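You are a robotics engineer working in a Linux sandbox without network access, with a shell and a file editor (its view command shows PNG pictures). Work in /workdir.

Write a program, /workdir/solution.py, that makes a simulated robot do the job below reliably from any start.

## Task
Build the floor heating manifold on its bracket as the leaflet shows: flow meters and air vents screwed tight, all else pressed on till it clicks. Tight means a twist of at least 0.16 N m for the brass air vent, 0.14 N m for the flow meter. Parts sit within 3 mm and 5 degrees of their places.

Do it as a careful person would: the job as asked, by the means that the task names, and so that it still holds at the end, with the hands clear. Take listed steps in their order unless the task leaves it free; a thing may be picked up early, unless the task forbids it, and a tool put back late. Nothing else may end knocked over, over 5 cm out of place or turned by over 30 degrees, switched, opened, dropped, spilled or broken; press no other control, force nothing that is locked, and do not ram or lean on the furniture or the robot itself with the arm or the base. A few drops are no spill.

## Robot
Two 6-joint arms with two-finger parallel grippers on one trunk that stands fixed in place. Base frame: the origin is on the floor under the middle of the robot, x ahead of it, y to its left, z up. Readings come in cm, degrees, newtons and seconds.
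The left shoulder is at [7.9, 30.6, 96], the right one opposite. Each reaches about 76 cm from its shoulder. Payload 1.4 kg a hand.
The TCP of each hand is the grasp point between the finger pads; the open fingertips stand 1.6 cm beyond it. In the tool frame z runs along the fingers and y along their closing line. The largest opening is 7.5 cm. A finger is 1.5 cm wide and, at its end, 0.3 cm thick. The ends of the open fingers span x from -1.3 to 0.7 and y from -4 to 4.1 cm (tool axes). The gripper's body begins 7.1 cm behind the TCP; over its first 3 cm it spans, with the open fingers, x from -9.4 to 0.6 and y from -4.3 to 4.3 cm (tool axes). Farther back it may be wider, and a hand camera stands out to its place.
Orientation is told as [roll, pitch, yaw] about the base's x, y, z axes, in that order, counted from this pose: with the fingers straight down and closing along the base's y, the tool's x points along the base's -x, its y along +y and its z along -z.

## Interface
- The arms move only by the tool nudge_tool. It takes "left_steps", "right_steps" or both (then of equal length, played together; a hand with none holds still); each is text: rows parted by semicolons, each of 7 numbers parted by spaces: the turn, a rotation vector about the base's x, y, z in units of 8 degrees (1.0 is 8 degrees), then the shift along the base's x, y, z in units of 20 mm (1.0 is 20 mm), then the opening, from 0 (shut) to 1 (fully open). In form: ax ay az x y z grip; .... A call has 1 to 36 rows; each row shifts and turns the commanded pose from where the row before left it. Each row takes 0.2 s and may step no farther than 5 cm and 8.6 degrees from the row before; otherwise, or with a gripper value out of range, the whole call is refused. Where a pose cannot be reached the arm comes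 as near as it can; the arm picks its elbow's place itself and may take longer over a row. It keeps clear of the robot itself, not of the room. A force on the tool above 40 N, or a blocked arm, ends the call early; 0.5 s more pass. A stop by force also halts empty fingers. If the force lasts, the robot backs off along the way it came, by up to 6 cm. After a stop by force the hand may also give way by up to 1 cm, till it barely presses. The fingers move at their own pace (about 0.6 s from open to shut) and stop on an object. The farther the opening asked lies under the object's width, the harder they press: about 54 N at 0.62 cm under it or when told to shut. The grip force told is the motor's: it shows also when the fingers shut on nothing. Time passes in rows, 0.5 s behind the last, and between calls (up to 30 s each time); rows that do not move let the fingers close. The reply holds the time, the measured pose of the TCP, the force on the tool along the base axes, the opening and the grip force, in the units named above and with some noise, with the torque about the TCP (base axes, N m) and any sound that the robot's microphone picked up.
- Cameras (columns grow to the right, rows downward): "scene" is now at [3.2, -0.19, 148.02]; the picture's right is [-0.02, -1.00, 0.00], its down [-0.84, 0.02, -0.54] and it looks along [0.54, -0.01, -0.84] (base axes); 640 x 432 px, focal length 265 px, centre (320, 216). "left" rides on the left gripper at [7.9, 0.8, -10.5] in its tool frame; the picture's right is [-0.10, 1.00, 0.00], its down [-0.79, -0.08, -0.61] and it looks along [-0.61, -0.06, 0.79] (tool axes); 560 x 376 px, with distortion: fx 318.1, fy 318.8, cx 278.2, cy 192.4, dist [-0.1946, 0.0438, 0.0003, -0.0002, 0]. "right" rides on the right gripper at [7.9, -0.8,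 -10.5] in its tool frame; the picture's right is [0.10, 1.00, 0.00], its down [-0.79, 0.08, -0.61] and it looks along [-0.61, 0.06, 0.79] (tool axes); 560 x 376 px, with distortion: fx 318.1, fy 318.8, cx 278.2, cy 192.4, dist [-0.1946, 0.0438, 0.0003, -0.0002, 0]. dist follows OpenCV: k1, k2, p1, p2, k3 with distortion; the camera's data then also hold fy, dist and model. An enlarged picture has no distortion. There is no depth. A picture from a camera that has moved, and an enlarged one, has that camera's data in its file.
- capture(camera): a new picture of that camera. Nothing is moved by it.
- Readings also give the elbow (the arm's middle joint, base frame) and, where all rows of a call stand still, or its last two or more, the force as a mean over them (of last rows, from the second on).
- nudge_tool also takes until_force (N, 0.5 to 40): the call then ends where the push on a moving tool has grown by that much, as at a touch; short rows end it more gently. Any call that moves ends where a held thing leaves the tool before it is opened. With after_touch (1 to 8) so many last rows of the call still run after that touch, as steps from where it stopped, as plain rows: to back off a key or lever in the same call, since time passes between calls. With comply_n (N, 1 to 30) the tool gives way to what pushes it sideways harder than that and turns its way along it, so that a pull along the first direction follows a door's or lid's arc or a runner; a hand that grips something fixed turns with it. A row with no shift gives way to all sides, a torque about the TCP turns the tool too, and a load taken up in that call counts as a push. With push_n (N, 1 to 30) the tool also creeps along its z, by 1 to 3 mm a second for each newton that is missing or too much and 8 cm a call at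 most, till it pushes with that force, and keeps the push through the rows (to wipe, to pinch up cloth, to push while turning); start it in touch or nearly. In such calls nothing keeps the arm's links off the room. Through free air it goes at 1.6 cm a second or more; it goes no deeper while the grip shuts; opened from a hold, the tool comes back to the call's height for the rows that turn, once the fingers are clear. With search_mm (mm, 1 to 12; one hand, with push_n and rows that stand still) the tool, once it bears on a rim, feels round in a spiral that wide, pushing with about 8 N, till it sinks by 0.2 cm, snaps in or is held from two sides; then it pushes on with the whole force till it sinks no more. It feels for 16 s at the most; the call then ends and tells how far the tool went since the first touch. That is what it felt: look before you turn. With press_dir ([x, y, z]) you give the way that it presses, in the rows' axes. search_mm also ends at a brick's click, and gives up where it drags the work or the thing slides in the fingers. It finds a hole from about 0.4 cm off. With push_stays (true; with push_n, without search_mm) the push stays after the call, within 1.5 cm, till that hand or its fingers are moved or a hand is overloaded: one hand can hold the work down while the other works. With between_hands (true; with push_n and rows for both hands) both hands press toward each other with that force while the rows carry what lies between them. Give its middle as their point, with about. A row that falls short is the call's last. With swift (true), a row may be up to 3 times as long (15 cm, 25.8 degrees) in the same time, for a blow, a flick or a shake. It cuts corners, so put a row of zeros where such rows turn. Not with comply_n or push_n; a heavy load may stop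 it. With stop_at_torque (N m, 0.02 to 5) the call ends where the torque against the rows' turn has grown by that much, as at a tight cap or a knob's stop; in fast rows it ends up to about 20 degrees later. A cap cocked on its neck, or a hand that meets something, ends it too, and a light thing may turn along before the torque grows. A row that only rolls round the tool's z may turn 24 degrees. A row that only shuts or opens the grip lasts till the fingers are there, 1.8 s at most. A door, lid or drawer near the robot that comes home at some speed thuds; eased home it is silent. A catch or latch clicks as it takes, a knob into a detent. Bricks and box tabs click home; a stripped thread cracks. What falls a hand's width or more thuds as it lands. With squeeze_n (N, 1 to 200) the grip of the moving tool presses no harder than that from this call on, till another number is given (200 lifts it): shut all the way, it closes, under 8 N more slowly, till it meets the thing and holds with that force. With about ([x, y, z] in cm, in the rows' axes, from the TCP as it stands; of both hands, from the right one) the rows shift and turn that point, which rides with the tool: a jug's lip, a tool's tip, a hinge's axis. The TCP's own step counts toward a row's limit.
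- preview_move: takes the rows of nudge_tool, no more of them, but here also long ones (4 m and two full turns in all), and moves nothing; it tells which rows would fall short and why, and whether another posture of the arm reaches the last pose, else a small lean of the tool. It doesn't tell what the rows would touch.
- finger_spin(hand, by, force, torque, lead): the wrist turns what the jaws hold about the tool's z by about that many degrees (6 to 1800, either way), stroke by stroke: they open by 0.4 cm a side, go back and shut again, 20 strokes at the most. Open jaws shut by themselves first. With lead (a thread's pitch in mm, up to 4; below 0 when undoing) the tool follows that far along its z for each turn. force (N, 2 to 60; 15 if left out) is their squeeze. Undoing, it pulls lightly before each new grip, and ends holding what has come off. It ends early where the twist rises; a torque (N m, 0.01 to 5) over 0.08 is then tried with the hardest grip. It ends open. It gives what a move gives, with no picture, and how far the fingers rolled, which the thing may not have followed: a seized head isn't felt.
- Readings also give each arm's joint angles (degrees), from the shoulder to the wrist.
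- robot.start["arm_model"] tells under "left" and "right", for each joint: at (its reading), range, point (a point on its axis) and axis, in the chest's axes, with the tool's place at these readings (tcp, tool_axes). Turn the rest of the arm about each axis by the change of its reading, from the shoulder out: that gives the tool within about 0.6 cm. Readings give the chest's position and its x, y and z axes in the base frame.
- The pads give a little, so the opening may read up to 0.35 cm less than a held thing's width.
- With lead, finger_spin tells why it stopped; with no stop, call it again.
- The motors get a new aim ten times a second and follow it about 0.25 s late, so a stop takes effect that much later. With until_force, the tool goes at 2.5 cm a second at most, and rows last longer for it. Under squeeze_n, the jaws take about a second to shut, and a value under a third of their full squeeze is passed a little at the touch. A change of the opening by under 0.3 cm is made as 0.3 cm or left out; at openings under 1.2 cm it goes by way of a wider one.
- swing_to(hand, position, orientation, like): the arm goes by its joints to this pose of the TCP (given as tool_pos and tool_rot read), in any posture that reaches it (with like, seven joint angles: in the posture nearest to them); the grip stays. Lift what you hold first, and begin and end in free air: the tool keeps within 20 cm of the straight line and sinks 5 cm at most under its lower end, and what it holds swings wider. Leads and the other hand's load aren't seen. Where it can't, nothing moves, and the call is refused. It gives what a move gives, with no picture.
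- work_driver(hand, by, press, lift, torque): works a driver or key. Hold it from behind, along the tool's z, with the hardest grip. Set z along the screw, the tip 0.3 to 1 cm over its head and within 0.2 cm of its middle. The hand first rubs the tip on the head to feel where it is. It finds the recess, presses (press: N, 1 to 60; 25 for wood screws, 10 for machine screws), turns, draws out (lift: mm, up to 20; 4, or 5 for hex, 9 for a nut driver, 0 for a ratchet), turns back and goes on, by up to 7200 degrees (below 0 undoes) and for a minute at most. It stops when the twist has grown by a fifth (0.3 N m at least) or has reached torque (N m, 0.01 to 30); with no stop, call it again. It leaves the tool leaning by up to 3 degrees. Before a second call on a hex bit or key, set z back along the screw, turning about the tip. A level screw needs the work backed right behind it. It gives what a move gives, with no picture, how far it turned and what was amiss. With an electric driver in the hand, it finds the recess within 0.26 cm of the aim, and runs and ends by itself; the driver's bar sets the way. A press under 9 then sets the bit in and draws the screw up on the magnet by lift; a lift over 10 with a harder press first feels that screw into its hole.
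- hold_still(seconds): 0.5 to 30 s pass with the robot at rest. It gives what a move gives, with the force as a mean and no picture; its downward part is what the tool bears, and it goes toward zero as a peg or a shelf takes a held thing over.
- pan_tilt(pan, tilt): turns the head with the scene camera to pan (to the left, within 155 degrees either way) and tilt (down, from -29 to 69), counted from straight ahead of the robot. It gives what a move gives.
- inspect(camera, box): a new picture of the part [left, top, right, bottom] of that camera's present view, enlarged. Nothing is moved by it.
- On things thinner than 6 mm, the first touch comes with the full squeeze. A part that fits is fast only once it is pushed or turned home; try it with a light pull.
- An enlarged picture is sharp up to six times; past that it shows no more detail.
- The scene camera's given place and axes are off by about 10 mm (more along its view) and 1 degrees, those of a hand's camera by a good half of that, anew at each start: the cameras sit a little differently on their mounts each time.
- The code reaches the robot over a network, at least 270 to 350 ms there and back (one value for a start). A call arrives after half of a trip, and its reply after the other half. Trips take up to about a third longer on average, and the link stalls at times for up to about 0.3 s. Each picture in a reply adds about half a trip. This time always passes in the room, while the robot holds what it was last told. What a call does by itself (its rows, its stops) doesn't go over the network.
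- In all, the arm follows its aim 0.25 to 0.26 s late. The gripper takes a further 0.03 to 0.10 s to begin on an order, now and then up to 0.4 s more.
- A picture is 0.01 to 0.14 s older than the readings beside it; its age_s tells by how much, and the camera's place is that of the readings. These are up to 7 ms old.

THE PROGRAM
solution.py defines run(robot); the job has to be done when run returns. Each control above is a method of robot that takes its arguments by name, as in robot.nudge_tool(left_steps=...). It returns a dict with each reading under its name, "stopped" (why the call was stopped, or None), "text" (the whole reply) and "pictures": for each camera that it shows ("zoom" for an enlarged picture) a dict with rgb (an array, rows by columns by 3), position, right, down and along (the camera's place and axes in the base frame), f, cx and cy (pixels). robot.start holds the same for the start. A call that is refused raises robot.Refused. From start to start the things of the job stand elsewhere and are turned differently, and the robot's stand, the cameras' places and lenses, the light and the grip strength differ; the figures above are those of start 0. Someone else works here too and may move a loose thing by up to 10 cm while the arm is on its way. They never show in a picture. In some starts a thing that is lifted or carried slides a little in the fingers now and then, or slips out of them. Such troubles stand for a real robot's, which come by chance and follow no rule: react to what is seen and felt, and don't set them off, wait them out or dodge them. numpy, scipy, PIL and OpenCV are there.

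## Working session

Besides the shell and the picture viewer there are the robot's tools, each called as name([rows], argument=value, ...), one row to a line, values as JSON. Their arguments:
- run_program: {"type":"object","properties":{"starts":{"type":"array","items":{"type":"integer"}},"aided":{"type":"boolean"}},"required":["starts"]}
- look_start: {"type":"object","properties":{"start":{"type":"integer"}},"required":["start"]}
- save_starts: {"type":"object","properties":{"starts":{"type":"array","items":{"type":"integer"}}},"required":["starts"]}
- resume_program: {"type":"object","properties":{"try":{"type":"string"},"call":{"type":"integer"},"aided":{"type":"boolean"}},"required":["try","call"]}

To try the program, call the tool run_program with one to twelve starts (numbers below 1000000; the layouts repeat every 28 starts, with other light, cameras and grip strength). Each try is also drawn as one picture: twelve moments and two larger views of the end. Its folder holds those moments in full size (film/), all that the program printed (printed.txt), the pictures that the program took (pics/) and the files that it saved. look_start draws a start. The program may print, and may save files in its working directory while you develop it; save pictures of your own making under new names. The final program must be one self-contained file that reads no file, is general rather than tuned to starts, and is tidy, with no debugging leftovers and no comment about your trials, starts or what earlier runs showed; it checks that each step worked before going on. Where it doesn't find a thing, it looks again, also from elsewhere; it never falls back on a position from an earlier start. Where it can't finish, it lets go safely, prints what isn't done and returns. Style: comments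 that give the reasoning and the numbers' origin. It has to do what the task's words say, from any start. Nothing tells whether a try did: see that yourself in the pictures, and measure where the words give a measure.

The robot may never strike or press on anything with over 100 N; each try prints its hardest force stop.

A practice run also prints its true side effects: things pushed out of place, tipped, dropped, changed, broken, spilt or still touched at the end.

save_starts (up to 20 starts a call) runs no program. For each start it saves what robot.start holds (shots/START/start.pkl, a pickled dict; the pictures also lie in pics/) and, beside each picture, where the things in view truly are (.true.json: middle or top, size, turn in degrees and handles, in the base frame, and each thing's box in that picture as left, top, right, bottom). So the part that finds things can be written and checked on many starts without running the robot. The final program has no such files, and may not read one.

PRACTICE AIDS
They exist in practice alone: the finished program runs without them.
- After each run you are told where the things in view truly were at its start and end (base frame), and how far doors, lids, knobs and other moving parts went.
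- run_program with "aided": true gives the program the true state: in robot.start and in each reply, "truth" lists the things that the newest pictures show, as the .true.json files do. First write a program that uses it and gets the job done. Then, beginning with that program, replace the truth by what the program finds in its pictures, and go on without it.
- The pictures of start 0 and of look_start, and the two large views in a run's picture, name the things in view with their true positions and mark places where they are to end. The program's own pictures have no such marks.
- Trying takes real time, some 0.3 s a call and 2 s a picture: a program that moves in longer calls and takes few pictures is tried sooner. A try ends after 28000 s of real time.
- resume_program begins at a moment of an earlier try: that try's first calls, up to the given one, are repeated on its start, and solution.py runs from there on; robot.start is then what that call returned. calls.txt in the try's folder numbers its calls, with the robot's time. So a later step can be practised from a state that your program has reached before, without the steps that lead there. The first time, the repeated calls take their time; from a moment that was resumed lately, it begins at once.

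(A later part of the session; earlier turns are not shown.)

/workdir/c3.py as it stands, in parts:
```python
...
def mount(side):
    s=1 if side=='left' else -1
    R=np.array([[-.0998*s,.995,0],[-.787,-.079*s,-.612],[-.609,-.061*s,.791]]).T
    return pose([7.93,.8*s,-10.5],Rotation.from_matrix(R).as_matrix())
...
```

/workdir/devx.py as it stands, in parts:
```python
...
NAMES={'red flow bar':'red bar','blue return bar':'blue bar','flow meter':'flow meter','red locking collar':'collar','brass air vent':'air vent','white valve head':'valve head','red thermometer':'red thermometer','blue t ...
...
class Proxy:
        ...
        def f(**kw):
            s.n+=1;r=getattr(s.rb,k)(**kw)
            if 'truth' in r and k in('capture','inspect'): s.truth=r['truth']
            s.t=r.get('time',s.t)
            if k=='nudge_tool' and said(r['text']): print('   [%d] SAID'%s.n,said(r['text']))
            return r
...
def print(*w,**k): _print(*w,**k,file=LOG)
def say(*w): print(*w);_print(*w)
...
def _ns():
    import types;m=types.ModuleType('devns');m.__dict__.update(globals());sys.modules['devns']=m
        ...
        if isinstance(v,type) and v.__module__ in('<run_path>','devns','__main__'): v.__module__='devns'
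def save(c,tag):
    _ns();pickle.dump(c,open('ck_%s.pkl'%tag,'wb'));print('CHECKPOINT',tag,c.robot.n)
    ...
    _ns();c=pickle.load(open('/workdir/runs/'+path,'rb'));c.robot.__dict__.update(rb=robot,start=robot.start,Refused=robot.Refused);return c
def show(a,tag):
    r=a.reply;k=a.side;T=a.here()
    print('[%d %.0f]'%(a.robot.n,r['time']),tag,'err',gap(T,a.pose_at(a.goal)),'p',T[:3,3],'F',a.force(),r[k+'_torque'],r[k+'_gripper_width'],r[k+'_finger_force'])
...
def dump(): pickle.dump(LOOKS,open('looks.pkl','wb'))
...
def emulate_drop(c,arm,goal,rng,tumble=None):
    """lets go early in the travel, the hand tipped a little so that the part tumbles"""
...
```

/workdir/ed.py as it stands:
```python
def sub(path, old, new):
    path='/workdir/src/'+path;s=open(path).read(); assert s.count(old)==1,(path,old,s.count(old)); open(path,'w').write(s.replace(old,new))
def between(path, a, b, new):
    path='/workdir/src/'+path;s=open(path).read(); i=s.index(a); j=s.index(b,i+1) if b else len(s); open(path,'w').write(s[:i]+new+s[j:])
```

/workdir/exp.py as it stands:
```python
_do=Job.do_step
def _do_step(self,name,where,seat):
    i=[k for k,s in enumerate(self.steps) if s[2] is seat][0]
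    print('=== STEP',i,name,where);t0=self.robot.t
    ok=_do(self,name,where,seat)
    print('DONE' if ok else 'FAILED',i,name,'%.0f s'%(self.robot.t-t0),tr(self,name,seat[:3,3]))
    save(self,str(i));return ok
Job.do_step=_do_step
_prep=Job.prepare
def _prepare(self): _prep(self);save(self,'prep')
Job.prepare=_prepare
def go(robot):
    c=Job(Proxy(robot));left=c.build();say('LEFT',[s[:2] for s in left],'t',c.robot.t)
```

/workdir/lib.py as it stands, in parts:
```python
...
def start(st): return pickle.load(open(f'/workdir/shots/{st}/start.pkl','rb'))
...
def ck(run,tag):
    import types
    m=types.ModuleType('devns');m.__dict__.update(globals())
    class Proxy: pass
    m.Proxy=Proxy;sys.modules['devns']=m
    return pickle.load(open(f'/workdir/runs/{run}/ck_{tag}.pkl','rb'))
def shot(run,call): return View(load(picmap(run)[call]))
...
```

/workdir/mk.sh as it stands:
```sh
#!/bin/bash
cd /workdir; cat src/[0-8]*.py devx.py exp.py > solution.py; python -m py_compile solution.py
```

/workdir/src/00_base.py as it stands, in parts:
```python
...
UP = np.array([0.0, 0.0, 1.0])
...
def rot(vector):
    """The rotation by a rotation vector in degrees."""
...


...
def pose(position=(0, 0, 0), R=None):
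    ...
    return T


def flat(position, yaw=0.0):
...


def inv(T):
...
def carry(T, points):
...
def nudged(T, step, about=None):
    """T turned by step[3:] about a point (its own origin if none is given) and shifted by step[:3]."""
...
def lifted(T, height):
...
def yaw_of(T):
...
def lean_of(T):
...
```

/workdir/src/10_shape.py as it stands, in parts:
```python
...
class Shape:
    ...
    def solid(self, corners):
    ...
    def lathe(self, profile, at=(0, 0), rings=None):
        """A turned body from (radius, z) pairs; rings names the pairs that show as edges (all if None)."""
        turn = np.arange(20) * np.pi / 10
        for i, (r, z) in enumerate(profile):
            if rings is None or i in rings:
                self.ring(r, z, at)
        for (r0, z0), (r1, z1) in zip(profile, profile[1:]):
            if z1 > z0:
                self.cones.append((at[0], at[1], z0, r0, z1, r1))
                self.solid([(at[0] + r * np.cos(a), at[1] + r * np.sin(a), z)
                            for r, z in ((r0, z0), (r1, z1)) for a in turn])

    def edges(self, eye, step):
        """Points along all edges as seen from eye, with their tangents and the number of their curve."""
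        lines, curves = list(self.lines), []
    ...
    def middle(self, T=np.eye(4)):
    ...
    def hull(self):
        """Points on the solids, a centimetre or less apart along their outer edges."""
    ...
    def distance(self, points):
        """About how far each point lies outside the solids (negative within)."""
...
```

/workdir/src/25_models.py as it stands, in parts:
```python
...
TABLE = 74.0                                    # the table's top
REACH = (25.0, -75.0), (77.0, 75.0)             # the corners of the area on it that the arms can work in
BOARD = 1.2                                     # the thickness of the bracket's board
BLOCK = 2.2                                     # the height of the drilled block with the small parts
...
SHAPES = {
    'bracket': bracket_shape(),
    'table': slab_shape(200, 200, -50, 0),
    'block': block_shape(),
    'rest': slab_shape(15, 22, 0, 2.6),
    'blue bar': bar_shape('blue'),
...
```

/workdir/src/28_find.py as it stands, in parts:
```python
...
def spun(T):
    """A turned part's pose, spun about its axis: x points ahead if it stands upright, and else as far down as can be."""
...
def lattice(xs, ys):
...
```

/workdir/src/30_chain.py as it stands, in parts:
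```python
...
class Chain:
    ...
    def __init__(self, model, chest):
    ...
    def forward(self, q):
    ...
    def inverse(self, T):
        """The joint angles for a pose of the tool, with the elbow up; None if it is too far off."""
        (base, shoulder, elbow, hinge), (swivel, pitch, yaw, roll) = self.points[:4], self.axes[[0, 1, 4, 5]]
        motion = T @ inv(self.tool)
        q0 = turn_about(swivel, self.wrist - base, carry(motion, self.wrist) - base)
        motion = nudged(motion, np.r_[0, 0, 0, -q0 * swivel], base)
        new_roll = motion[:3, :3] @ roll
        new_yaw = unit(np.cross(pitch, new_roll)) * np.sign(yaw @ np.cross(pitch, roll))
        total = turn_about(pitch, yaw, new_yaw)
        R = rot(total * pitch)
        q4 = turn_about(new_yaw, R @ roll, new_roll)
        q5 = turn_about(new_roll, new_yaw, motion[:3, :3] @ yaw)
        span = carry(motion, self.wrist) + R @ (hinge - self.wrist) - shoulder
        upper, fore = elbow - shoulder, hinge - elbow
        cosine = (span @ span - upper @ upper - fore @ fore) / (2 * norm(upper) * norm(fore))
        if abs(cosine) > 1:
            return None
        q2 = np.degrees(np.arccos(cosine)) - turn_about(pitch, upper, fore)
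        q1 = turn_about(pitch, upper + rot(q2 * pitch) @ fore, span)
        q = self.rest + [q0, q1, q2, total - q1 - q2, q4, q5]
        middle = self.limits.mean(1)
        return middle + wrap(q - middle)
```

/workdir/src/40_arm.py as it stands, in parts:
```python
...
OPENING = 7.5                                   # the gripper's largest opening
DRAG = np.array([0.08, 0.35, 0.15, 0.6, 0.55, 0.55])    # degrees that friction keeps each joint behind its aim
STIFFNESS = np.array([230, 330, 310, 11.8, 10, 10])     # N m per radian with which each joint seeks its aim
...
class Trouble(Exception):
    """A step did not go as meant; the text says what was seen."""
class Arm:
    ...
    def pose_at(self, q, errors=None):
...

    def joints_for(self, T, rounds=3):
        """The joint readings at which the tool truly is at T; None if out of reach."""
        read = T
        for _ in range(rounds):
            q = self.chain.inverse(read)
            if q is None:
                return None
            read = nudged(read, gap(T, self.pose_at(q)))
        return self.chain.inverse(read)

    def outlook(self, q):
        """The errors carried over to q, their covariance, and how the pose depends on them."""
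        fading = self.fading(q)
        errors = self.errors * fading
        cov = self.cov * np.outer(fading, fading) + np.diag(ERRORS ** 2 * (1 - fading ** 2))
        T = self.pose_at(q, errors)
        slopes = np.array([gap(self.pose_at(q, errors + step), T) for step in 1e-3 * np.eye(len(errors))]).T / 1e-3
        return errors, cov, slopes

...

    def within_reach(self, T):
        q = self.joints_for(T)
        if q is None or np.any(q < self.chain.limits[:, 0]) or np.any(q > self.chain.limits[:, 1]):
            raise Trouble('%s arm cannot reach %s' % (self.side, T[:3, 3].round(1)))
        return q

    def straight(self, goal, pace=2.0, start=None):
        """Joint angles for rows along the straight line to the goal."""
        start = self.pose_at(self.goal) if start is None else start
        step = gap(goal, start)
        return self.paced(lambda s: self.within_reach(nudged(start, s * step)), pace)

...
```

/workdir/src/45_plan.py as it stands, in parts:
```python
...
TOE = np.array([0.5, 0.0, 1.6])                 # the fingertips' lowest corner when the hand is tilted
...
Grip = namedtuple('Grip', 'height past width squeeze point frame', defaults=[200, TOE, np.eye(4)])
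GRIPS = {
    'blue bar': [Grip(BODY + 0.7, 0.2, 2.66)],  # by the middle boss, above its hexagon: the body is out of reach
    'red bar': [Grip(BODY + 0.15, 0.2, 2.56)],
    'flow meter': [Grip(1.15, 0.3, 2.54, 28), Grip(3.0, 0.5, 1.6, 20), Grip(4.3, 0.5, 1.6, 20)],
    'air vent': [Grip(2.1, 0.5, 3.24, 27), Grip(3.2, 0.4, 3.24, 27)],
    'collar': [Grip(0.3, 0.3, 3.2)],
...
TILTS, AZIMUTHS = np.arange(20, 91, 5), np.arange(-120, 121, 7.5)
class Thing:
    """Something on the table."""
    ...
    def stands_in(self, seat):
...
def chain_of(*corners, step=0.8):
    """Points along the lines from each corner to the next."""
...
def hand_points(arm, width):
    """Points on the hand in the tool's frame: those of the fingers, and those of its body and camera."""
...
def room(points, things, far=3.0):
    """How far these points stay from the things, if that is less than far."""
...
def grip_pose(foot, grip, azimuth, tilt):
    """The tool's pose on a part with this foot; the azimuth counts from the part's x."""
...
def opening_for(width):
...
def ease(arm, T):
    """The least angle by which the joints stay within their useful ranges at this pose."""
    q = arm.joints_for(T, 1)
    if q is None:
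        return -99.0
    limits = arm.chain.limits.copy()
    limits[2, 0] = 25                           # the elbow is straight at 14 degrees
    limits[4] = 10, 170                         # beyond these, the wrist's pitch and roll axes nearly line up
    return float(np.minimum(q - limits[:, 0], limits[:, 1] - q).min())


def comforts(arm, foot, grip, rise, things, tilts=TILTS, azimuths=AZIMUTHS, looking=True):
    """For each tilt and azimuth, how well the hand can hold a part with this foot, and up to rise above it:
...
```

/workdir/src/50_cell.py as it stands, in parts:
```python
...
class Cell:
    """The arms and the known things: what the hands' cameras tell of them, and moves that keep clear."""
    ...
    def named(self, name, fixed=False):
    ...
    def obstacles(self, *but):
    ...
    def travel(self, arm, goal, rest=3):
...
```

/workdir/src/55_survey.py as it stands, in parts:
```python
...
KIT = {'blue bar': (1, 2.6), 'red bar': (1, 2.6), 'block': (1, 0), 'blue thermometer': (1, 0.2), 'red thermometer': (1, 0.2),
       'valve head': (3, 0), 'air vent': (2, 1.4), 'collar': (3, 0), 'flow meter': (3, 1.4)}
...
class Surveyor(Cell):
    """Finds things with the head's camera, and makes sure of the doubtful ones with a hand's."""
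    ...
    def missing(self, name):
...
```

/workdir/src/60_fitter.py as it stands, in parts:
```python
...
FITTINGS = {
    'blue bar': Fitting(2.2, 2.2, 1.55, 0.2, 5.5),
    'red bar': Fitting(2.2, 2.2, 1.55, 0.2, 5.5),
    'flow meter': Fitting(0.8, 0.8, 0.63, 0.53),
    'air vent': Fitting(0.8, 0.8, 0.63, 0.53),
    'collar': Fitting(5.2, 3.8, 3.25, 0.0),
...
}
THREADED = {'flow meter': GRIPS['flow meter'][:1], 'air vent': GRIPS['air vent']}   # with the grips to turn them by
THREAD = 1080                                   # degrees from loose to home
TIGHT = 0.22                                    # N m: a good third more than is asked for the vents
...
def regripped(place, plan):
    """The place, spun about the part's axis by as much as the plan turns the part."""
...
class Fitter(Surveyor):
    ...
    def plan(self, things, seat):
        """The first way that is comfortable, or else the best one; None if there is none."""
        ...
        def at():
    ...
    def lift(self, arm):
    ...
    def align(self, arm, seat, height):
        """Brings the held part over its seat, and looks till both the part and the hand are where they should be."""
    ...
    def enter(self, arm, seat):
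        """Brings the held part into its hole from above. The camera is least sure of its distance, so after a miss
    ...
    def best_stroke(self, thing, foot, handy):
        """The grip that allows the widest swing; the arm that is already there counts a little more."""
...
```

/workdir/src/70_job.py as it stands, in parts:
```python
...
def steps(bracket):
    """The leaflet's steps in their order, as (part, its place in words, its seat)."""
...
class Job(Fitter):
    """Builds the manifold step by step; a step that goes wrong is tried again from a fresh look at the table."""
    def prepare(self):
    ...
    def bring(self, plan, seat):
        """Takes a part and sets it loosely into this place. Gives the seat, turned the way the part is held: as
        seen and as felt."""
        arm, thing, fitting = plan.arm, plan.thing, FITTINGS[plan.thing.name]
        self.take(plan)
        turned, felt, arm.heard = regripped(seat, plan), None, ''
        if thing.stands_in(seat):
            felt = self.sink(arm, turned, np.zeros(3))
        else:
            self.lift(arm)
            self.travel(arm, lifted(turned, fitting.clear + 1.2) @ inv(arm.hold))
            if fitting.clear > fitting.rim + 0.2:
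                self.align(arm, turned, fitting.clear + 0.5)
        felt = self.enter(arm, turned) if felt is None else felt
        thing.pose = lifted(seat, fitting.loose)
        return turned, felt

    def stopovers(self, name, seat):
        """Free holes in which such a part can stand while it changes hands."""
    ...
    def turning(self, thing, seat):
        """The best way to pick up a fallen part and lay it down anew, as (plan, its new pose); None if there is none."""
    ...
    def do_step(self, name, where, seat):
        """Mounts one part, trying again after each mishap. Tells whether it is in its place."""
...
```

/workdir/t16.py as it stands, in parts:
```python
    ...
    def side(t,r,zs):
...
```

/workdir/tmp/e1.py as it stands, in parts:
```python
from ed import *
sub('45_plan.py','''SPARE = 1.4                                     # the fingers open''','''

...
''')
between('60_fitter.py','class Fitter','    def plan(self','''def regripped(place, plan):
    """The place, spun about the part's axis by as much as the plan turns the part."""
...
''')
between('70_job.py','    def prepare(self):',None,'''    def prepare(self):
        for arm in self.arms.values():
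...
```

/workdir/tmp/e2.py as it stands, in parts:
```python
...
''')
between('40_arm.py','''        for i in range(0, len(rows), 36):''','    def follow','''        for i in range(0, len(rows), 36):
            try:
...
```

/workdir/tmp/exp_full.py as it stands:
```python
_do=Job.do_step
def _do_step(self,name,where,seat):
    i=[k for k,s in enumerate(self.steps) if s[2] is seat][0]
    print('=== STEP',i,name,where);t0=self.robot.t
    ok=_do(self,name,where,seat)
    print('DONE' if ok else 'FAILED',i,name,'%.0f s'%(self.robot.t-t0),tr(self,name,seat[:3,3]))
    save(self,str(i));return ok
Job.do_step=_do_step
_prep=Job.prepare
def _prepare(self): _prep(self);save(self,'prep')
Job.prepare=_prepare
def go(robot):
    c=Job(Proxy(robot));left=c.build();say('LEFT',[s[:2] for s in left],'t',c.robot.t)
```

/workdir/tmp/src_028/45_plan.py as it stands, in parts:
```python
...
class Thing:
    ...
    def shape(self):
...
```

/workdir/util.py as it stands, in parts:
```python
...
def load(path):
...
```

```bash
cd /workdir && cat > tmp/e3.py <<'EOF'
from ed import *
sub('30_chain.py','with the elbow up; None if it is too far off."""','with the elbow up, or straight if the pose is too far off."""')
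sub('30_chain.py','''        if abs(cosine) > 1:
            return None
        q2 = np.degrees(np.arccos(cosine))''','''        q2 = np.degrees(np.arccos(np.clip(cosine, -1, 1)))''')
between('40_arm.py','    def joints_for','    def outlook','''    def joints_for(self, T, rounds=3):
        """The joint readings at which the tool truly is at T, or as near to it as the arm stretches."""
        q = self.chain.inverse(T)
        for _ in range(rounds):
            q = self.chain.inverse(T @ inv(self.pose_at(q)) @ self.chain.forward(q))
        return q

''')
between('40_arm.py','    def within_reach','    def straight','''    def within_reach(self, T):
        """The joint angles for T. At the end of its reach the hand may nod about its fingertips by a few degrees."""
        for nod in sorted(np.arange(-6, 6.1, 0.5), key=abs):
            q = self.joints_for(T @ nudged(np.eye(4), np.r_[0, 0, 0, 0, nod, 0], [0, 0, 1]))
            if q[2] > STRAIGHT + 4 and np.all(q > self.chain.limits[:, 0]) and np.all(q < self.chain.limits[:, 1]):
                return q
        raise Trouble('%s arm cannot reach %s' % (self.side, T[:3, 3].round(1)))

''')
sub('40_arm.py','''DRAG = np.array''','''STRAIGHT = 14                                   # the elbow's reading when the arm is stretched out
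DRAG = np.array''')
sub('45_plan.py','''    if q is None:
        return -99.0
''','')
sub('45_plan.py','''    limits[2, 0] = 25                           # the elbow is straight at 14 degrees
''','''    limits[2, 0] = STRAIGHT + 11
''')
sub('60_fitter.py',"""THREADED = {'flow meter': GRIPS['flow meter'][:1], 'air vent': GRIPS['air vent']}   # with the grips to turn them by
""","""# The grips to turn the threaded parts by: deep enough for the pads not to roll off when they slip.
THREADED = {'flow meter': [Grip(1.0, 0.55, 2.54, 28)], 'air vent': [Grip(2.1, 0.8, 3.24, 27), Grip(3.0, 0.8, 3.24, 27)]}
""")
between('70_job.py','''        turned, felt, arm.heard = regripped''','''        thing.pose = lifted(seat, fitting.loose)''','''        turned, arm.heard = regripped(seat, plan), ''
        if thing.stands_in(seat) and (thing.pose - seat)[2, 3] < fitting.throat:
            felt = self.felt(arm, turned)
        else:
            self.lift(arm)
            self.travel(arm, lifted(turned, fitting.clear + 1.2) @ inv(arm.hold))
            if fitting.clear > fitting.rim + 0.2:
                self.align(arm, turned, fitting.clear + 0.5)
            felt = self.enter(arm, turned)
''')
s=open('/workdir/devx.py').read()
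i=s.index('def save(');j=s.index('def show(')
s=s[:i]+'''class _P(pickle.Pickler):
    def persistent_id(s,o):
        if isinstance(o,np.ndarray) and o.nbytes>100000:
            import hashlib;k='blob_%s.npy'%hashlib.md5(np.ascontiguousarray(o).tobytes()).hexdigest()[:12]
            if not os.path.exists(k): np.save(k,o.astype(np.float16) if o.dtype==np.float32 else o)
            return k
def save(c,tag):
    for s in getattr(c,'first_shots',None) or (): s.colours=s.grain=s.fresh=s.view.rgb=None
    _ns();_P(open('ck_%s.pkl'%tag,'wb')).dump(c);print('CHECKPOINT',tag,c.robot.n)
def restore(robot,path):
    _ns();u=pickle.Unpickler.__new__(_U);u.__init__(open('/workdir/runs/'+path,'rb'));u.dir=os.path.dirname('/workdir/runs/'+path)
    c=u.load();c.robot.__dict__.update(rb=robot,start=robot.start,Refused=robot.Refused);return c
class _U(pickle.Unpickler):
    def persistent_load(s,k):
        a=np.load(s.dir+'/'+k);return a.astype(np.float32) if a.dtype==np.float16 else a
'''+s[j:]
open('/workdir/devx.py','w').write(s)
s=open('/workdir/lib.py').read()
s=s.replace("    return pickle.load(open(f'/workdir/runs/{run}/ck_{tag}.pkl','rb'))","""    class U(pickle.Unpickler):
        def persistent_load(s,k):
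            a=np.load(f'/workdir/runs/{run}/'+k);return a.astype(np.float32) if a.dtype==np.float16 else a
    return U(open(f'/workdir/runs/{run}/ck_{tag}.pkl','rb')).load()""")
open('/workdir/lib.py','w').write(s)
EOF
PYTHONPATH=/workdir python tmp/e3.py; rm -rf runs/00* runs/01* runs/02[0-5]* runs/029*; du -sh runs; ls runs/028_start0 runs/028_start0/pics | head -30; ls tmp/br*.pkl | wc -l
cat > t10.py <<'EOF'
from lib import *
import os
N={'flow meter':'flow meter','brass air vent':'air vent','red thermometer':'red thermometer','blue thermometer':'blue thermometer','white valve head':'valve head','red locking collar':'collar'}
def world(st):
    class RB: start=start(st)
    c=Job(RB);S=RB.start
    tr=json.load(open(f'shots/{st}/pics/000_scene.true.json'))['things']
    m,T=pickle.load(open(f'tmp/br{st}.pkl','rb'))[0]
    x=min((47.5,52.5),key=lambda v:abs(v-T[0,3]));y=min((-6.5,-1.5),key=lambda v:abs(v-T[1,3]))
    b=Thing('bracket',flat([x,y,74]));b.fixed=True
    c.things=[b]+[Thing(N[t['name']],flat(t['centre'][:2]+[74+KIT[N[t['name']]][1]]),True) for t in tr if t['name'] in N]
    c.things+=[Thing(t['name'].split()[0]+' bar',flat(t['centre'][:2]+[76.6],t['yaw']+90)@pose([0,-.75,0]),True) for t in tr if t['name'].endswith(' bar')]
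    bars=c.named('blue bar')+c.named('red bar')
    c.things.append(Thing('rest', flat([*(bars[0].pose + bars[1].pose)[:2, 3] / 2, TABLE], yaw_of(bars[0].pose))))
    v=[t for t in tr if 'vent' in t['name']]
    if len(v)==2:
        yaw=v[0]['yaw']+90;c.things.append(Thing('block',flat([*(np.array(v[0]['centre'])+v[1]['centre'])[:2]/2,74],yaw)@pose([-.25,0,0])))
    c.steps=steps(b.pose)
    spots=lattice(*map(np.arange,*REACH))+TABLE*UP
    bare=np.array([p[0]>33 and p[1]>-50 and p[1]<50 and room(p[None]+.3*UP,c.things)>1 for p in spots])
    c.bare,c.leeway=spots[bare],cKDTree(spots[~bare]).query(spots[bare])[0]
    return c,T
def job(st):
    c,T=world(st);out=['%d %s %s:'%(st,T[:2,3].round(),c.things[0].pose[:2,3])];t0=time.time()
    for name,where,seat in c.steps:
        p=c.plan(c.named(name),seat) if c.named(name) else None
        s=name[0]+name.split()[-1][0]
        if not c.named(name): s+='?'
        elif p: s+='%s%.0f/%d'%(p.arm.side[0].upper(),p.merit*100,p.tilt);c.things.remove(p.thing)
        else: s+='---';c.things.remove(c.named(name)[0])
        th=Thing(name,seat);th.fixed=True
        if name in THREADED:
            k=c.best_stroke(th,lifted(seat,.26),p.arm if p else None);s+='(%d|%s%d/%d)'%(p.set_azimuth-p.end_azimuth if p else 0,k.arm.side[0].upper(),k.first-k.last,k.tilt)
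        c.things.append(th);out.append(s)
    return ' '.join(out)+' %.0fs'%(time.time()-t0)
if __name__=='__main__':
    from multiprocessing import Pool
    with Pool(2) as p:
        for r in p.imap(job,map(int,sys.argv[1:])): print(r,flush=True)
EOF
export OMP_NUM_THREADS=1 OPENBLAS_NUM_THREADS=1; timeout 560 python t10.py 16 15 3 6
```

```text
1.6G	runs
runs/028_start0:
calls.txt
ck_1.pkl
ck_10.pkl
ck_11.pkl
ck_14.pkl
ck_2.pkl
ck_3.pkl
ck_5.pkl
ck_7.pkl
ck_8.pkl
ck_prep.pkl
drops.pkl
film.png
log.txt
looks.pkl
printed.txt
solution.py
18
16 [52. -0.] [52.5 -1.5]: bbL60/40 rbL36/45 fmR56/60(75|L97/60) fmR65/55(75|R82/55) fmR65/55(82|R105/60) avR110/45(75|R105/65) avR108/45(82|R120/45) ccL108/45 ccR62/45 ccR112/45 vhR70/50 vhR70/50 vhR69/50 rtR-1/55 btR74/45 57s
15 [55. -0.] [52.5 -1.5]: bbL60/40 rbL36/45 fmR56/60(75|L97/60) fmR65/55(75|R82/55) fmR63/55(82|R105/60) avR110/45(75|R105/65) avR108/45(82|R120/45) ccL108/45 ccR63/45 ccR110/45 vhR70/50 vhR70/50 vhR69/50 rtR0/55 btR74/45 58s
3 [48. -7.] [47.5 -6.5]: bbL60/40 rbL35/45 fmR70/40(67|R105/50) fmR95/35(75|R97/55) fmR99/35(75|R112/60) avR109/45(90|R120/45) avR111/45(97|R120/45) ccL112/45 ccR118/40 ccR118/40 vhL70/50 vhR70/50 vhR69/50 rtR71/45 btR76/45 61s
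6 [53. -0.] [52.5 -1.5]: bbL60/40 rbL36/45 fmR56/60(75|L97/60) fmR65/55(75|R82/55) fmR63/55(82|R105/60) avR110/45(75|R105/65) avR108/45(82|R120/45) ccL108/45 ccR63/45 ccR110/45 vhR70/50 vhR70/50 vhR69/50 rtR-0/55 btR74/45 60sls: cannot access 'runs/028_start0/pics': No such file or directory
```

```bash
cd /workdir && cat > t21.py <<'EOF'
exec(open('t10.py').read().split("def job")[0])
def parts(c,arm,foot,grip,rise,things,tilt,az):
    fingers,body=hand_points(arm,opening_for(grip.width));sight=chain_of(arm.mount[:3,3],TOE,step=1.5)[:-2]
    T=grip_pose(foot,grip,az,tilt)
    return 'e%.0f/%.0f b%.1f f%.2f s%.1f'%(ease(arm,lifted(T,rise)),ease(arm,T),room(carry(T,body),things),room(carry(T,fingers)+.4*UP,things),room(carry(T,sight),things))
c,_=world(int(sys.argv[1]))
for i,(name,where,seat) in enumerate(c.steps):
    th=c.named(name)[0]
    if str(i) in sys.argv[2:]:
        for arm in c.arms.values():
          for grip in GRIPS[name]:
            ob=c.obstacles(th)+[Thing(name,seat)]
            S=comforts(arm,seat,grip,FITTINGS[name].clear+1,ob);K=comforts(arm,th.pose,grip,2.5,c.obstacles())
            for t,s,k in zip(TILTS,S,K):
                if s.any(): print(name,arm.side,grip[0],t,'set %.2f az%d'%(s.max(),AZIMUTHS[s.argmax()]),parts(c,arm,seat,grip,FITTINGS[name].clear+1,ob,t,AZIMUTHS[s.argmax()]),'| take %.2f'%k.max(),parts(c,arm,th.pose,grip,2.5,c.obstacles(),t,AZIMUTHS[k.argmax()]) if k.any() else '')
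    c.things.remove(th);th=Thing(name,seat);th.fixed=True;c.things.append(th)
EOF
export OMP_NUM_THREADS=1 OPENBLAS_NUM_THREADS=1; timeout 560 python t21.py 16 1 13
```

```text
red bar left 3.35 45 set 0.32 az-45 e7/16 b3.0 f0.33 s0.9 | take 0.32 e57/57 b3.0 f0.33 s0.9
red bar left 3.35 50 set 0.33 az-60 e11/19 b2.8 f0.33 s0.6 | take 0.33 e54/54 b3.0 f0.33 s0.6
red bar left 3.35 55 set 0.34 az-67 e15/21 b1.8 f0.34 s0.3 | take 0.34 e52/52 b2.8 f0.34 s0.4
red bar left 3.35 60 set 0.35 az-67 e28/32 b1.7 f0.34 s0.1 | take 0.35 e49/49 b2.4 f0.34 s0.2
red bar left 3.35 65 set 0.36 az-15 e55/57 b0.9 f0.34 s0.9 | take 0.36 e15/15 b1.0 f0.34 s0.9
red bar left 3.35 70 set 0.36 az-7 e54/54 b1.1 f0.35 s0.7 | take 0.28 e11/11 b0.7 f0.35 s0.8
red bar left 3.35 75 set 0.36 az-7 e53/53 b0.8 f0.35 s0.4 | take 0.00 
red bar left 3.35 80 set 0.25 az0 e42/42 b0.7 f0.34 s-0.0 | take 0.00 
red bar right 3.35 40 set 0.10 az30 e2/14 b3.0 f0.32 s1.0 | take 0.00 
red bar right 3.35 45 set 0.32 az0 e11/19 b3.0 f0.33 s0.9 | take 0.00 
red bar right 3.35 50 set 0.33 az-7 e19/25 b3.0 f0.33 s0.8 | take 0.00 
red bar right 3.35 55 set 0.34 az-15 e20/26 b2.4 f0.34 s0.6 | take 0.00 
red bar right 3.35 60 set 0.35 az-22 e16/22 b1.3 f0.34 s0.7 | take 0.00 
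red bar right 3.35 65 set 0.36 az-15 e34/34 b1.6 f0.34 s1.0 | take 0.00 
red bar right 3.35 70 set 0.36 az-15 e32/32 b1.1 f0.35 s0.7 | take 0.00 
red bar right 3.35 75 set 0.36 az7 e55/51 b0.8 f0.35 s0.4 | take 0.00 
red bar right 3.35 80 set 0.25 az0 e45/44 b0.7 f0.34 s-0.0 | take 0.00 
red thermometer left 2.25 35 set 0.38 az-22 e8/18 b3.0 f0.44 s0.5 | take 0.00 
red thermometer left 2.25 40 set 0.64 az0 e23/30 b3.0 f0.46 s0.5 | take 0.00 
red thermometer left 2.25 45 set 0.67 az0 e36/41 b3.0 f0.47 s0.4 | take 0.00 
red thermometer left 2.25 50 set 0.68 az22 e28/34 b1.8 f0.47 s0.4 | take 0.00 
red thermometer left 2.25 55 set 0.62 az0 e55/59 b3.0 f0.45 s0.7 | take 0.00 
red thermometer left 2.25 60 set 0.57 az0 e59/59 b3.0 f0.43 s0.7 | take 0.00 
red thermometer left 2.25 65 set 0.51 az0 e57/57 b2.8 f0.40 s0.7 | take 0.00 
red thermometer left 2.25 70 set 0.45 az0 e56/56 b2.5 f0.38 s0.6 | take 0.00 
red thermometer left 2.25 75 set 0.51 az-75 e14/14 b3.0 f0.40 s0.6 | take 0.00 
red thermometer left 2.25 80 set 0.61 az-67 e19/19 b3.0 f0.45 s0.8 | take 0.00 
red thermometer left 2.25 85 set 0.62 az-67 e17/17 b2.7 f0.45 s0.5 | take 0.00 
red thermometer left 2.25 90 set 0.75 az-45 e25/20 b2.9 f0.50 s0.9 | take 0.00 
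red thermometer right 2.25 55 set 0.05 az30 e1/12 b0.6 f0.42 s0.7 | take 0.62 e50/50 b1.9 f0.45 s0.4
red thermometer right 2.25 60 set 0.03 az15 e12/19 b0.4 f0.42 s0.7 | take 0.12 e45/45 b0.5 f0.41 s0.2
red thermometer right 2.25 65 set 0.46 az7 e18/23 b1.3 f0.38 s0.7 | take 0.00 
red thermometer right 2.25 70 set 0.45 az0 e18/22 b1.6 f0.38 s0.6 | take 0.00 
red thermometer right 2.25 75 set 0.51 az-7 e13/17 b1.9 f0.40 s0.6 | take 0.00 
red thermometer right 2.25 80 set 0.38 az0 e35/35 b0.9 f0.44 s0.1 | take 0.00 
```

```bash
cd /workdir && cat > tmp/d1.py <<'EOF'
exec(open('t10.py').read().split("def job")[0])
c,_=world(16);arm=c.arms['left']
for name in ('red bar','blue bar','red thermometer','valve head','flow meter'):
    grip=GRIPS[name][0];f,b=hand_points(arm,opening_for(grip.width));T=grip_pose(np.eye(4),grip,0,50);P=carry(T,f)+.4*UP;sh=SHAPES[name]
    D=np.array([(P@pl[:,:3].T+pl[:,3]).max(1) for pl in sh.solids]);i,j=np.unravel_index(D.argmin(),D.shape);print(name,D.min(),i,P[j],f[j],sh.corners[i].min(0),sh.corners[i].max(0))
EOF
python tmp/d1.py
```

```text
red bar 0.33128355544951793 6 [0.15 1.98 3.69] [0.58 1.98 1.6 ] [-1.28 -1.28  4.02] [1.28 1.28 4.1 ]
blue bar 0.41128355544951756 8 [0.15 2.03 4.24] [0.58 2.03 1.6 ] [-1.33 -1.33  4.65] [1.33 1.33 4.8 ]
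red thermometer 0.4676411292227578 2 [-0.27  2.7   2.9 ] [0.58 2.7  1.12] [-2.  -2.   3.1] [2.  2.  3.3]
valve head 0.45381634175653573 2 [1.13 2.7  4.33] [-1.47  2.7   0.64] [-2.   -2.    4.78] [2.   2.   4.98]
flow meter 0.3918813382576003 2 [-0.48  1.97  2.1 ] [0.58 1.97 0.64] [-1.27 -1.27  2.48] [1.27 1.27 2.6 ]
```

```bash
cd /workdir && cat > tmp/e4.py <<'EOF'
from ed import *
sub('10_shape.py','''                            for r, z in ((r0, z0), (r1, z1)) for a in turn])
''','''                            for r, z in ((r0, z0), (r1, z1)) for a in turn])
                if r0 != r1:                    # upright planes round a chamfer keep distance() true beside it
                    self.solids[-1] = np.vstack([self.solids[-1], np.c_[out, 0 * turn, -out @ at - max(r0, r1)]])
''')
sub('10_shape.py','''        turn = np.arange(20) * np.pi / 10
''','''        turn = np.arange(20) * np.pi / 10
        out = np.c_[np.cos(turn), np.sin(turn)]
''')
sub('10_shape.py','''                self.solid([(at[0] + r * np.cos(a), at[1] + r * np.sin(a), z)
                            for r, z in ((r0, z0), (r1, z1)) for a in turn])
''','''                self.solid([(*(at + r * way), z) for r, z in ((r0, z0), (r1, z1)) for way in out])
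''')
EOF
PYTHONPATH=/workdir python tmp/e4.py; export OMP_NUM_THREADS=1 OPENBLAS_NUM_THREADS=1; timeout 570 python t10.py 0 1 2 3 4 5 6 7 8 9 10 11 12 13 14 15 16 17
```

```text
0 [53. -6.] [52.5 -6.5]: bbL116/40 rbL80/55 fmR107/55(75|R82/55) fmR90/40(45|R97/60) fmR109/40(67|R105/60) avR112/50(75|R112/50) avR109/50(75|R120/45) ccR57/50 ccR112/45 ccR116/40 vhR71/50 vhR71/50 vhR71/50 rtR76/55 btR107/50 49s
1 [51. -7.] [52.5 -6.5]: bbL116/40 rbL80/55 fmR103/55(75|R82/55) fmR90/40(45|R97/60) fmR108/40(75|R105/60) avR107/45(75|R112/50) avR113/50(75|R120/45) ccR57/50 ccR112/45 ccR116/40 vhR71/50 vhR71/50 vhR71/50 rtR76/55 btR107/50 48s
2 [52. -1.] [52.5 -1.5]: bbL119/40 rbL98/50 fmR91/60(67|L97/60) fmR97/50(60|R82/55) fmR87/40(45|R105/60) avR114/50(75|R105/60) avR106/45(82|R120/45) ccL108/45 ccR62/45 ccR112/45 vhR71/50 vhR71/50 vhR71/50 rtR7/60 btR104/50 48s
3 [48. -7.] [47.5 -6.5]: bbL119/40 rbL103/45 fmR110/40(75|R105/50) fmR116/35(75|R97/40) fmR111/35(75|R112/55) avR110/50(75|R120/45) avR113/50(75|R120/45) ccL112/45 ccR116/40 ccR118/40 vhL71/50 vhR71/50 vhR71/50 rtR103/50 btR107/50 48s
4 [53. -1.] [52.5 -1.5]: bbL119/40 rbL98/50 fmR88/55(52|L97/60) fmR97/50(60|R90/60) fmR87/40(45|R105/60) avR106/45(75|R105/60) avR113/50(82|R120/45) ccL108/45 ccR62/45 ccR112/45 vhR71/50 vhR71/50 vhR71/50 rtR7/60 btR104/50 45s
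5 [53. -1.] [52.5 -1.5]: bbL119/40 rbL98/50 fmR88/55(52|L97/60) fmR100/55(75|R90/60) fmR87/40(45|R105/60) avR110/45(75|R105/60) avR114/50(82|R120/45) ccL108/45 ccR64/45 ccR112/45 vhR71/50 vhR71/50 vhR71/50 rtR7/60 btR104/50 45s
6 [53. -0.] [52.5 -1.5]: bbL119/40 rbL98/50 fmR89/60(67|L97/60) fmR97/50(60|R90/60) fmR87/40(45|R105/60) avR114/50(75|R105/60) avR110/45(82|R120/45) ccL108/45 ccR63/45 ccR110/45 vhR71/50 vhR71/50 vhR71/50 rtR7/60 btR104/50 43s
7 [54. -5.] [52.5 -6.5]: bbL117/40 rbL80/55 fmR107/55(75|R82/55) fmR104/45(67|R97/60) fmR109/40(67|R105/60) avR114/50(75|R112/50) avR111/45(90|R120/45) ccR57/50 ccR112/45 ccR109/40 vhR71/50 vhR71/50 vhR71/50 rtR76/55 btR107/50 44s
8 [50. -1.] [47.5 -1.5]: bbL119/40 rbL111/45 fmR109/50(75|L112/50) fmR115/40(75|R97/60) fmR110/40(75|R120/60) avR114/50(75|R120/45) avR108/45(90|R120/45) ccL118/40 ccL32/50 cc--- vhR71/50 vhR71/50 vhR71/50 rtR77/50 btR107/50 52s
9 [52. -3.] [52.5 -1.5]: bbL119/40 rbL98/50 fmR88/55(52|L97/60) fmR97/50(60|R90/60) fmR87/40(45|R105/60) avR108/45(75|R105/60) avR114/50(120|R120/45) ccL108/45 ccR62/45 ccR112/45 vhR71/50 vhR71/50 vhR71/50 rtR7/60 btR104/50 45s
10 [54. -1.] [52.5 -1.5]: bbL119/40 rbL98/50 fmR88/55(52|L97/60) fmR82/45(45|R90/60) fmR87/40(45|R105/60) avR108/45(75|R105/60) avR112/50(82|R120/45) ccL108/45 ccR63/45 ccR83/45 vhR71/50 vhR71/50 vhR71/50 rtR7/60 btR104/50 44s
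11 [46. -6.] [47.5 -6.5]: bbL118/40 rbL103/45 fmR115/40(75|R105/50) fmR112/35(75|R97/40) fmR113/35(75|R112/55) avR113/50(75|R120/45) avR109/45(97|R120/45) ccL112/45 ccR118/40 ccR118/40 vhR71/50 vhR71/50 vhR71/50 rtR103/50 btR107/50 48s
12 [54. -1.] [52.5 -1.5]: bbL119/40 rbL98/50 fmR88/55(52|L97/60) fmR97/50(60|R90/60) fmR87/40(45|R105/60) avR109/45(75|R105/60) avR113/50(82|R120/45) ccL108/45 ccR63/45 ccR112/45 vhR71/50 vhR71/50 vhR71/50 rtR7/60 btR104/50 44s
13 [54. -5.] [52.5 -6.5]: bbL115/40 rbL79/55 fmR107/55(75|R82/55) fmR99/45(67|R97/60) fmR110/40(75|R105/60) avR114/50(75|R112/50) avR110/45(90|R120/45) ccR57/50 ccR112/45 ccR116/40 vhR71/50 vhR71/50 vhR71/50 rtR76/55 btR107/50 45s
14 [54. -1.] [52.5 -1.5]: bbL119/40 rbL98/50 fmR97/60(67|L97/60) fmR82/45(45|R90/60) fmR87/40(45|R105/60) avR114/50(75|R105/60) avR112/50(120|R120/45) ccL108/45 ccR63/45 ccR112/45 vhR71/50 vhR71/50 vhR71/50 rtR7/60 btR104/50 42s
15 [55. -0.] [52.5 -1.5]: bbL119/40 rbL98/50 fmR88/55(52|L97/60) fmR108/55(75|R90/60) fmR87/40(45|R105/60) avR114/50(75|R105/60) avR111/45(82|R120/45) ccL108/45 ccR63/45 ccR110/45 vhR71/50 vhR71/50 vhR71/50 rtR7/60 btR104/50 43s
16 [52. -0.] [52.5 -1.5]: bbL119/40 rbL98/50 fmR97/60(67|L97/60) fmR82/50(67|R90/60) fmR87/40(45|R105/60) avR114/50(75|R105/60) avR111/50(120|R120/45) ccL108/45 ccR63/45 ccR112/45 vhR71/50 vhR71/50 vhR71/50 rtR7/60 btR104/50 41s
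17 [50. -3.] [52.5 -1.5]: bbL117/40 rbL98/50 fmR88/55(52|L97/60) fmR97/50(60|R90/60) fmR87/40(45|R105/60) avR109/45(75|R105/60) avR114/50(120|R120/45) ccL108/45 ccR63/45 ccR112/45 vhR71/50 vhR71/50 vhR71/50 rtL57/55 btR104/50 42s
```

```bash
cd /workdir && cat > t22.py <<'EOF'
# offline: random fallen parts -> can the planner get them to the seat?
exec(open('t10.py').read().split("def job")[0])
RESTS={'flow meter':[98,98,98],'air vent':[90,90],'collar':[0,180,180,90],'valve head':[90,90,180],'red thermometer':[48,48,180],'blue thermometer':[48,48,180]}
def case(seed):
    rng=np.random.default_rng(seed);st=int(rng.integers(18));c,_=world(st);k=int(rng.integers(2,15));t0=time.time()
    for name,where,seat in c.steps[:k]:
        if c.named(name): c.things.remove(c.named(name)[0])
        th=Thing(name,seat);th.fixed=True;c.things.append(th)
    name,_,seat=c.steps[k]
    if not c.named(name): return 'skip'
    th=c.named(name)[0];sh=th.shape;src=th.pose[:3,3].copy()
    for o in c.named(name)[1:]: o.name='other'
    for _ in range(999):
        p=src+(seat[:3,3]-src)*rng.uniform(0,.5)+rng.normal(size=3)*4;p[2]=TABLE
        T=flat(p,rng.uniform(0,360))@pose(R=rot([0,rng.choice(RESTS[name]),0]))@pose(-sh.middle());T=lifted(T,TABLE-carry(T,sh.hull())[:,2].min())
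        ob=[t for t in c.things if t is not th]
        for h in (0,BOARD,BLOCK):
            P=carry(lifted(T,h+.02),sh.hull())
            if room(P,ob)>0 and (h==0 or room(sh.middle(T)[None]*[1,1,0]+(TABLE+h)*UP,[o for o in ob if o.shape.slab])<.01): break
        else: continue
        if p[0]>35 and p[1]>-48: break
    th.pose=spun(lifted(T,h));th.level=False
    spots=lattice(*map(np.arange,*REACH))+TABLE*UP
    bare=np.array([p[0]>33 and p[1]>-50 and p[1]<50 and room(p[None]+.3*UP,c.things)>1 for p in spots])
    c.bare,c.leeway=spots[bare],cKDTree(spots[~bare]).query(spots[bare])[0]
    def d(T): return '%s l%d h%d'%(sh.middle(T).round().astype(int),lean_of(T),np.degrees(np.arctan2(T[1,2],T[0,2])))
    out=['%d L%d s%d %s %s'%(seed,st,k,name,d(th.pose))]
    for _ in range(4):
        p=c.plan([th],seat)
        if p and p.merit>.15: out.append('OK %s %.2f t%d'%(p.arm.side[0],p.merit,p.tilt));break
        legs=[q for place in c.stopovers(name,seat) for q in [c.plan([th],place)] if q and q.merit>.15]
        if legs: out.append('RELAY');break
        t=c.turning(th,seat)
        if not t: out.append('STUCK'+(' (plan %.2f)'%p.merit if p else ''));break
        th.pose=spun(t[1]);out.append('%s%s %.2f -> %s'%(t[0].arm.side[0],'E' if lean_of(t[0].grip.frame)>1 else '',t[0].merit,d(th.pose)))
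    return ' | '.join(out)+' %.0fs'%(time.time()-t0)
if __name__=='__main__':
    from multiprocessing import Pool
    a=list(map(int,sys.argv[1:]))
    with Pool(2) as p:
        for r in p.imap(case,range(*a) if len(a)==2 else a): print(r,flush=True)
EOF
export OMP_NUM_THREADS=1 OPENBLAS_NUM_THREADS=1; python - <<'EOF'
import json
for t in json.load(open('/workdir/shots/8/pics/000_scene.true.json'))['things']: print(t['name'][:12],t['centre'],end='; ')
EOF
echo; timeout 560 python t22.py 0 30
```

```text
red flow bar [49.7, 32.8, 78.3]; blue return  [49.8, 24.8, 78.3]; flow meter [66.3, -24.1, 78.6]; flow meter [65.7, -30.1, 78.6]; flow meter [65.1, -36.1, 78.6]; red locking  [40.2, 5.5, 74.9]; red locking  [43.1, -0.6, 74.9]; red locking  [41.8, -8.6, 74.9]; brass air ve [60.3, -23.5, 78.3]; brass air ve [59.2, -35.5, 78.3]; white valve  [45.3, -19.6, 76.7]; white valve  [42.7, -27.4, 76.7]; white valve  [41.6, -36.7, 76.7]; red thermome [53.9, -22.9, 75.8]; blue thermom [52.7, -34.9, 75.8]; drilled part [59.5, -29.5, 75.1]; 
0 L15 s10 valve head [ 50 -16  77] l90 h0 | rE 0.81 -> [ 41 -12  76] l100 h150 | OK r 0.63 t60 36s
1 L8 s8 collar [51 -6 76] l180 h152 | STUCK 7s
2 L15 s5 air vent [ 60 -31  78] l90 h54 | OK r 0.55 t85 4s
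3 L14 s3 flow meter [ 67 -34  77] l98 h155 | r 0.89 -> [38  8 75] l98 h150 | OK r 0.80 t65 33s
4 L13 s14 blue thermometer [ 59 -24  78] l48 h135 | OK r 0.59 t70 3s
5 L12 s12 valve head [ 54 -32  78] l90 h141 | r 0.82 -> [ 41 -12  76] l90 h119 | OK r 0.68 t60 27s
6 L8 s8 collar [35 -1 75] l179 h118 | l 0.91 -> [38 12 76] l100 h29 | OK l 0.67 t70 16s
7 L17 s10 valve head [ 45 -13  77] l180 h-45 | r 0.74 -> [ 48 -44  76] l100 h-120 | OK r 0.63 t60 35s
8 L12 s6 air vent [ 63 -28  78] l90 h92 | OK r 0.58 t80 5s
9 L7 s13 red thermometer [ 49 -22  77] l180 h-30 | r 1.12 -> [ 41 -36  76] l90 h59 | OK r 1.01 t60 16s
10 L13 s14 blue thermometer [ 52 -29  78] l180 h52 | r 1.12 -> [ 41 -36  76] l90 h59 | OK r 1.06 t60 16s
11 L2 s3 flow meter [ 65 -20  77] l98 h-118 | STUCK 24s
12 L11 s5 air vent [ 58 -20  77] l90 h82 | r 0.33 -> [37 -1 76] l90 h90 | OK r 0.91 t75 21s
13 L16 s13 red thermometer [ 52 -20  78] l48 h-67 | OK r 0.91 t70 2s
14 L2 s12 valve head [ 38 -44  76] l90 h-162 | r 0.82 -> [ 41 -12  76] l90 h119 | OK r 0.68 t60 28s
15 L16 s11 valve head [ 40 -22  77] l180 h52 | r 0.82 -> [ 41 -12  76] l100 h119 | OK r 0.63 t60 33s
16 L9 s9 collar [54 -5 76] l180 h7 | STUCK 5s
17 L13 s12 valve head [ 40 -43  77] l180 h138 | r 0.67 -> [ 41 -12  76] l100 h-90 | OK r 0.63 t60 27s
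18 L16 s7 collar [56 18 75] l179 h-94 | l 1.15 -> [38 35 76] l100 h90 | OK l 1.02 t65 14s
19 L10 s7 collar [46 14 75] l180 h155 | l 1.15 -> [39 27 76] l100 h90 | OK l 1.02 t65 15s
20 L16 s5 air vent [ 58 -15  77] l90 h97 | r 1.00 -> [ 41 -44  76] l100 h-90 | OK r 1.01 t70 21s
21 L5 s12 valve head [ 37 -23  76] l90 h-6 | OK r 0.62 t65 5s
22 L13 s6 air vent [ 55 -33  78] l90 h18 | OK r 0.18 t85 5s
23 L0 s11 valve head [ 48 -35  76] l90 h-52 | OK r 0.60 t65 5s
24 L6 s6 air vent [ 56 -31  78] l90 h147 | r 1.15 -> [41 13 76] l90 h-120 | OK l 1.02 t65 22s
25 L9 s4 flow meter [ 64 -44  75] l98 h69 | RELAY 16s
26 L15 s8 collar [53  4 76] l179 h123 | STUCK 7s
27 L0 s11 valve head [ 46 -37  76] l90 h65 | OK r 0.64 t60 6s
28 L11 s13 red thermometer [ 53 -13  77] l180 h-65 | STUCK 8s
29 L16 s2 flow meter [ 67 -30  77] l98 h-139 | rE 0.20 -> [ 41 -44  75] l98 h-120 | OK r 0.81 t75 43s
```

```bash
cd /workdir && cat > tmp/exp_inject.py <<'EOF'
RNG=[None];ARMED=[False]
_travel=Cell.travel
def _travel2(self,arm,goal,rest=3):
    if ARMED[0] and arm.held:
        ARMED[0]=False;emulate_drop(self,arm,goal,RNG[0],RNG[0].choice([0,15,30]))
    _travel(self,arm,goal,rest)
Cell.travel=_travel2
_survey=Surveyor.survey
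def _survey2(self,wanted=None):
    _survey(self,wanted)
    if wanted:
        print('   TRUTH',wanted,[(t['centre'],t['tilt']) for t in self.robot.truth if NAMES.get(t['name'])==wanted],'KNOWN',[(t.middle(),round(lean_of(t.pose))) for t in self.named(wanted) if not t.level],'missing',[n for n in KIT if self.missing(n)])
Surveyor.survey=_survey2
def go(robot):
    c=Job(Proxy(robot));c.prepare();RNG[0]=rng=np.random.default_rng(int(abs(c.things[-1].pose[0,3])*1000))
    for i in (0,1,2,5,7,10,11,13,14):
        name=c.steps[i][0];ARMED[0]=i>1 or rng.random()<.5
        # the fallen one is to be used: hide its like
        spare=[t for t in c.named(name) if t.level][1:]
        kit=KIT[name];KIT[name]=(kit[0]-len(spare),kit[1])
        for t in spare: t.name='spare'
        ok=c.do_step(*c.steps[i])
        for t in spare: t.name=name
        KIT[name]=kit
        if not ok and i<2: break
        if not ok: KIT[name]=(kit[0]-1,kit[1])
    say('END',c.robot.t)
EOF
cat tmp/exp_full.py tmp/exp_inject.py > exp.py; ./mk.sh; rm -rf tmp/src_032; cp -r src tmp/src_032
```

```text
(no output)
```

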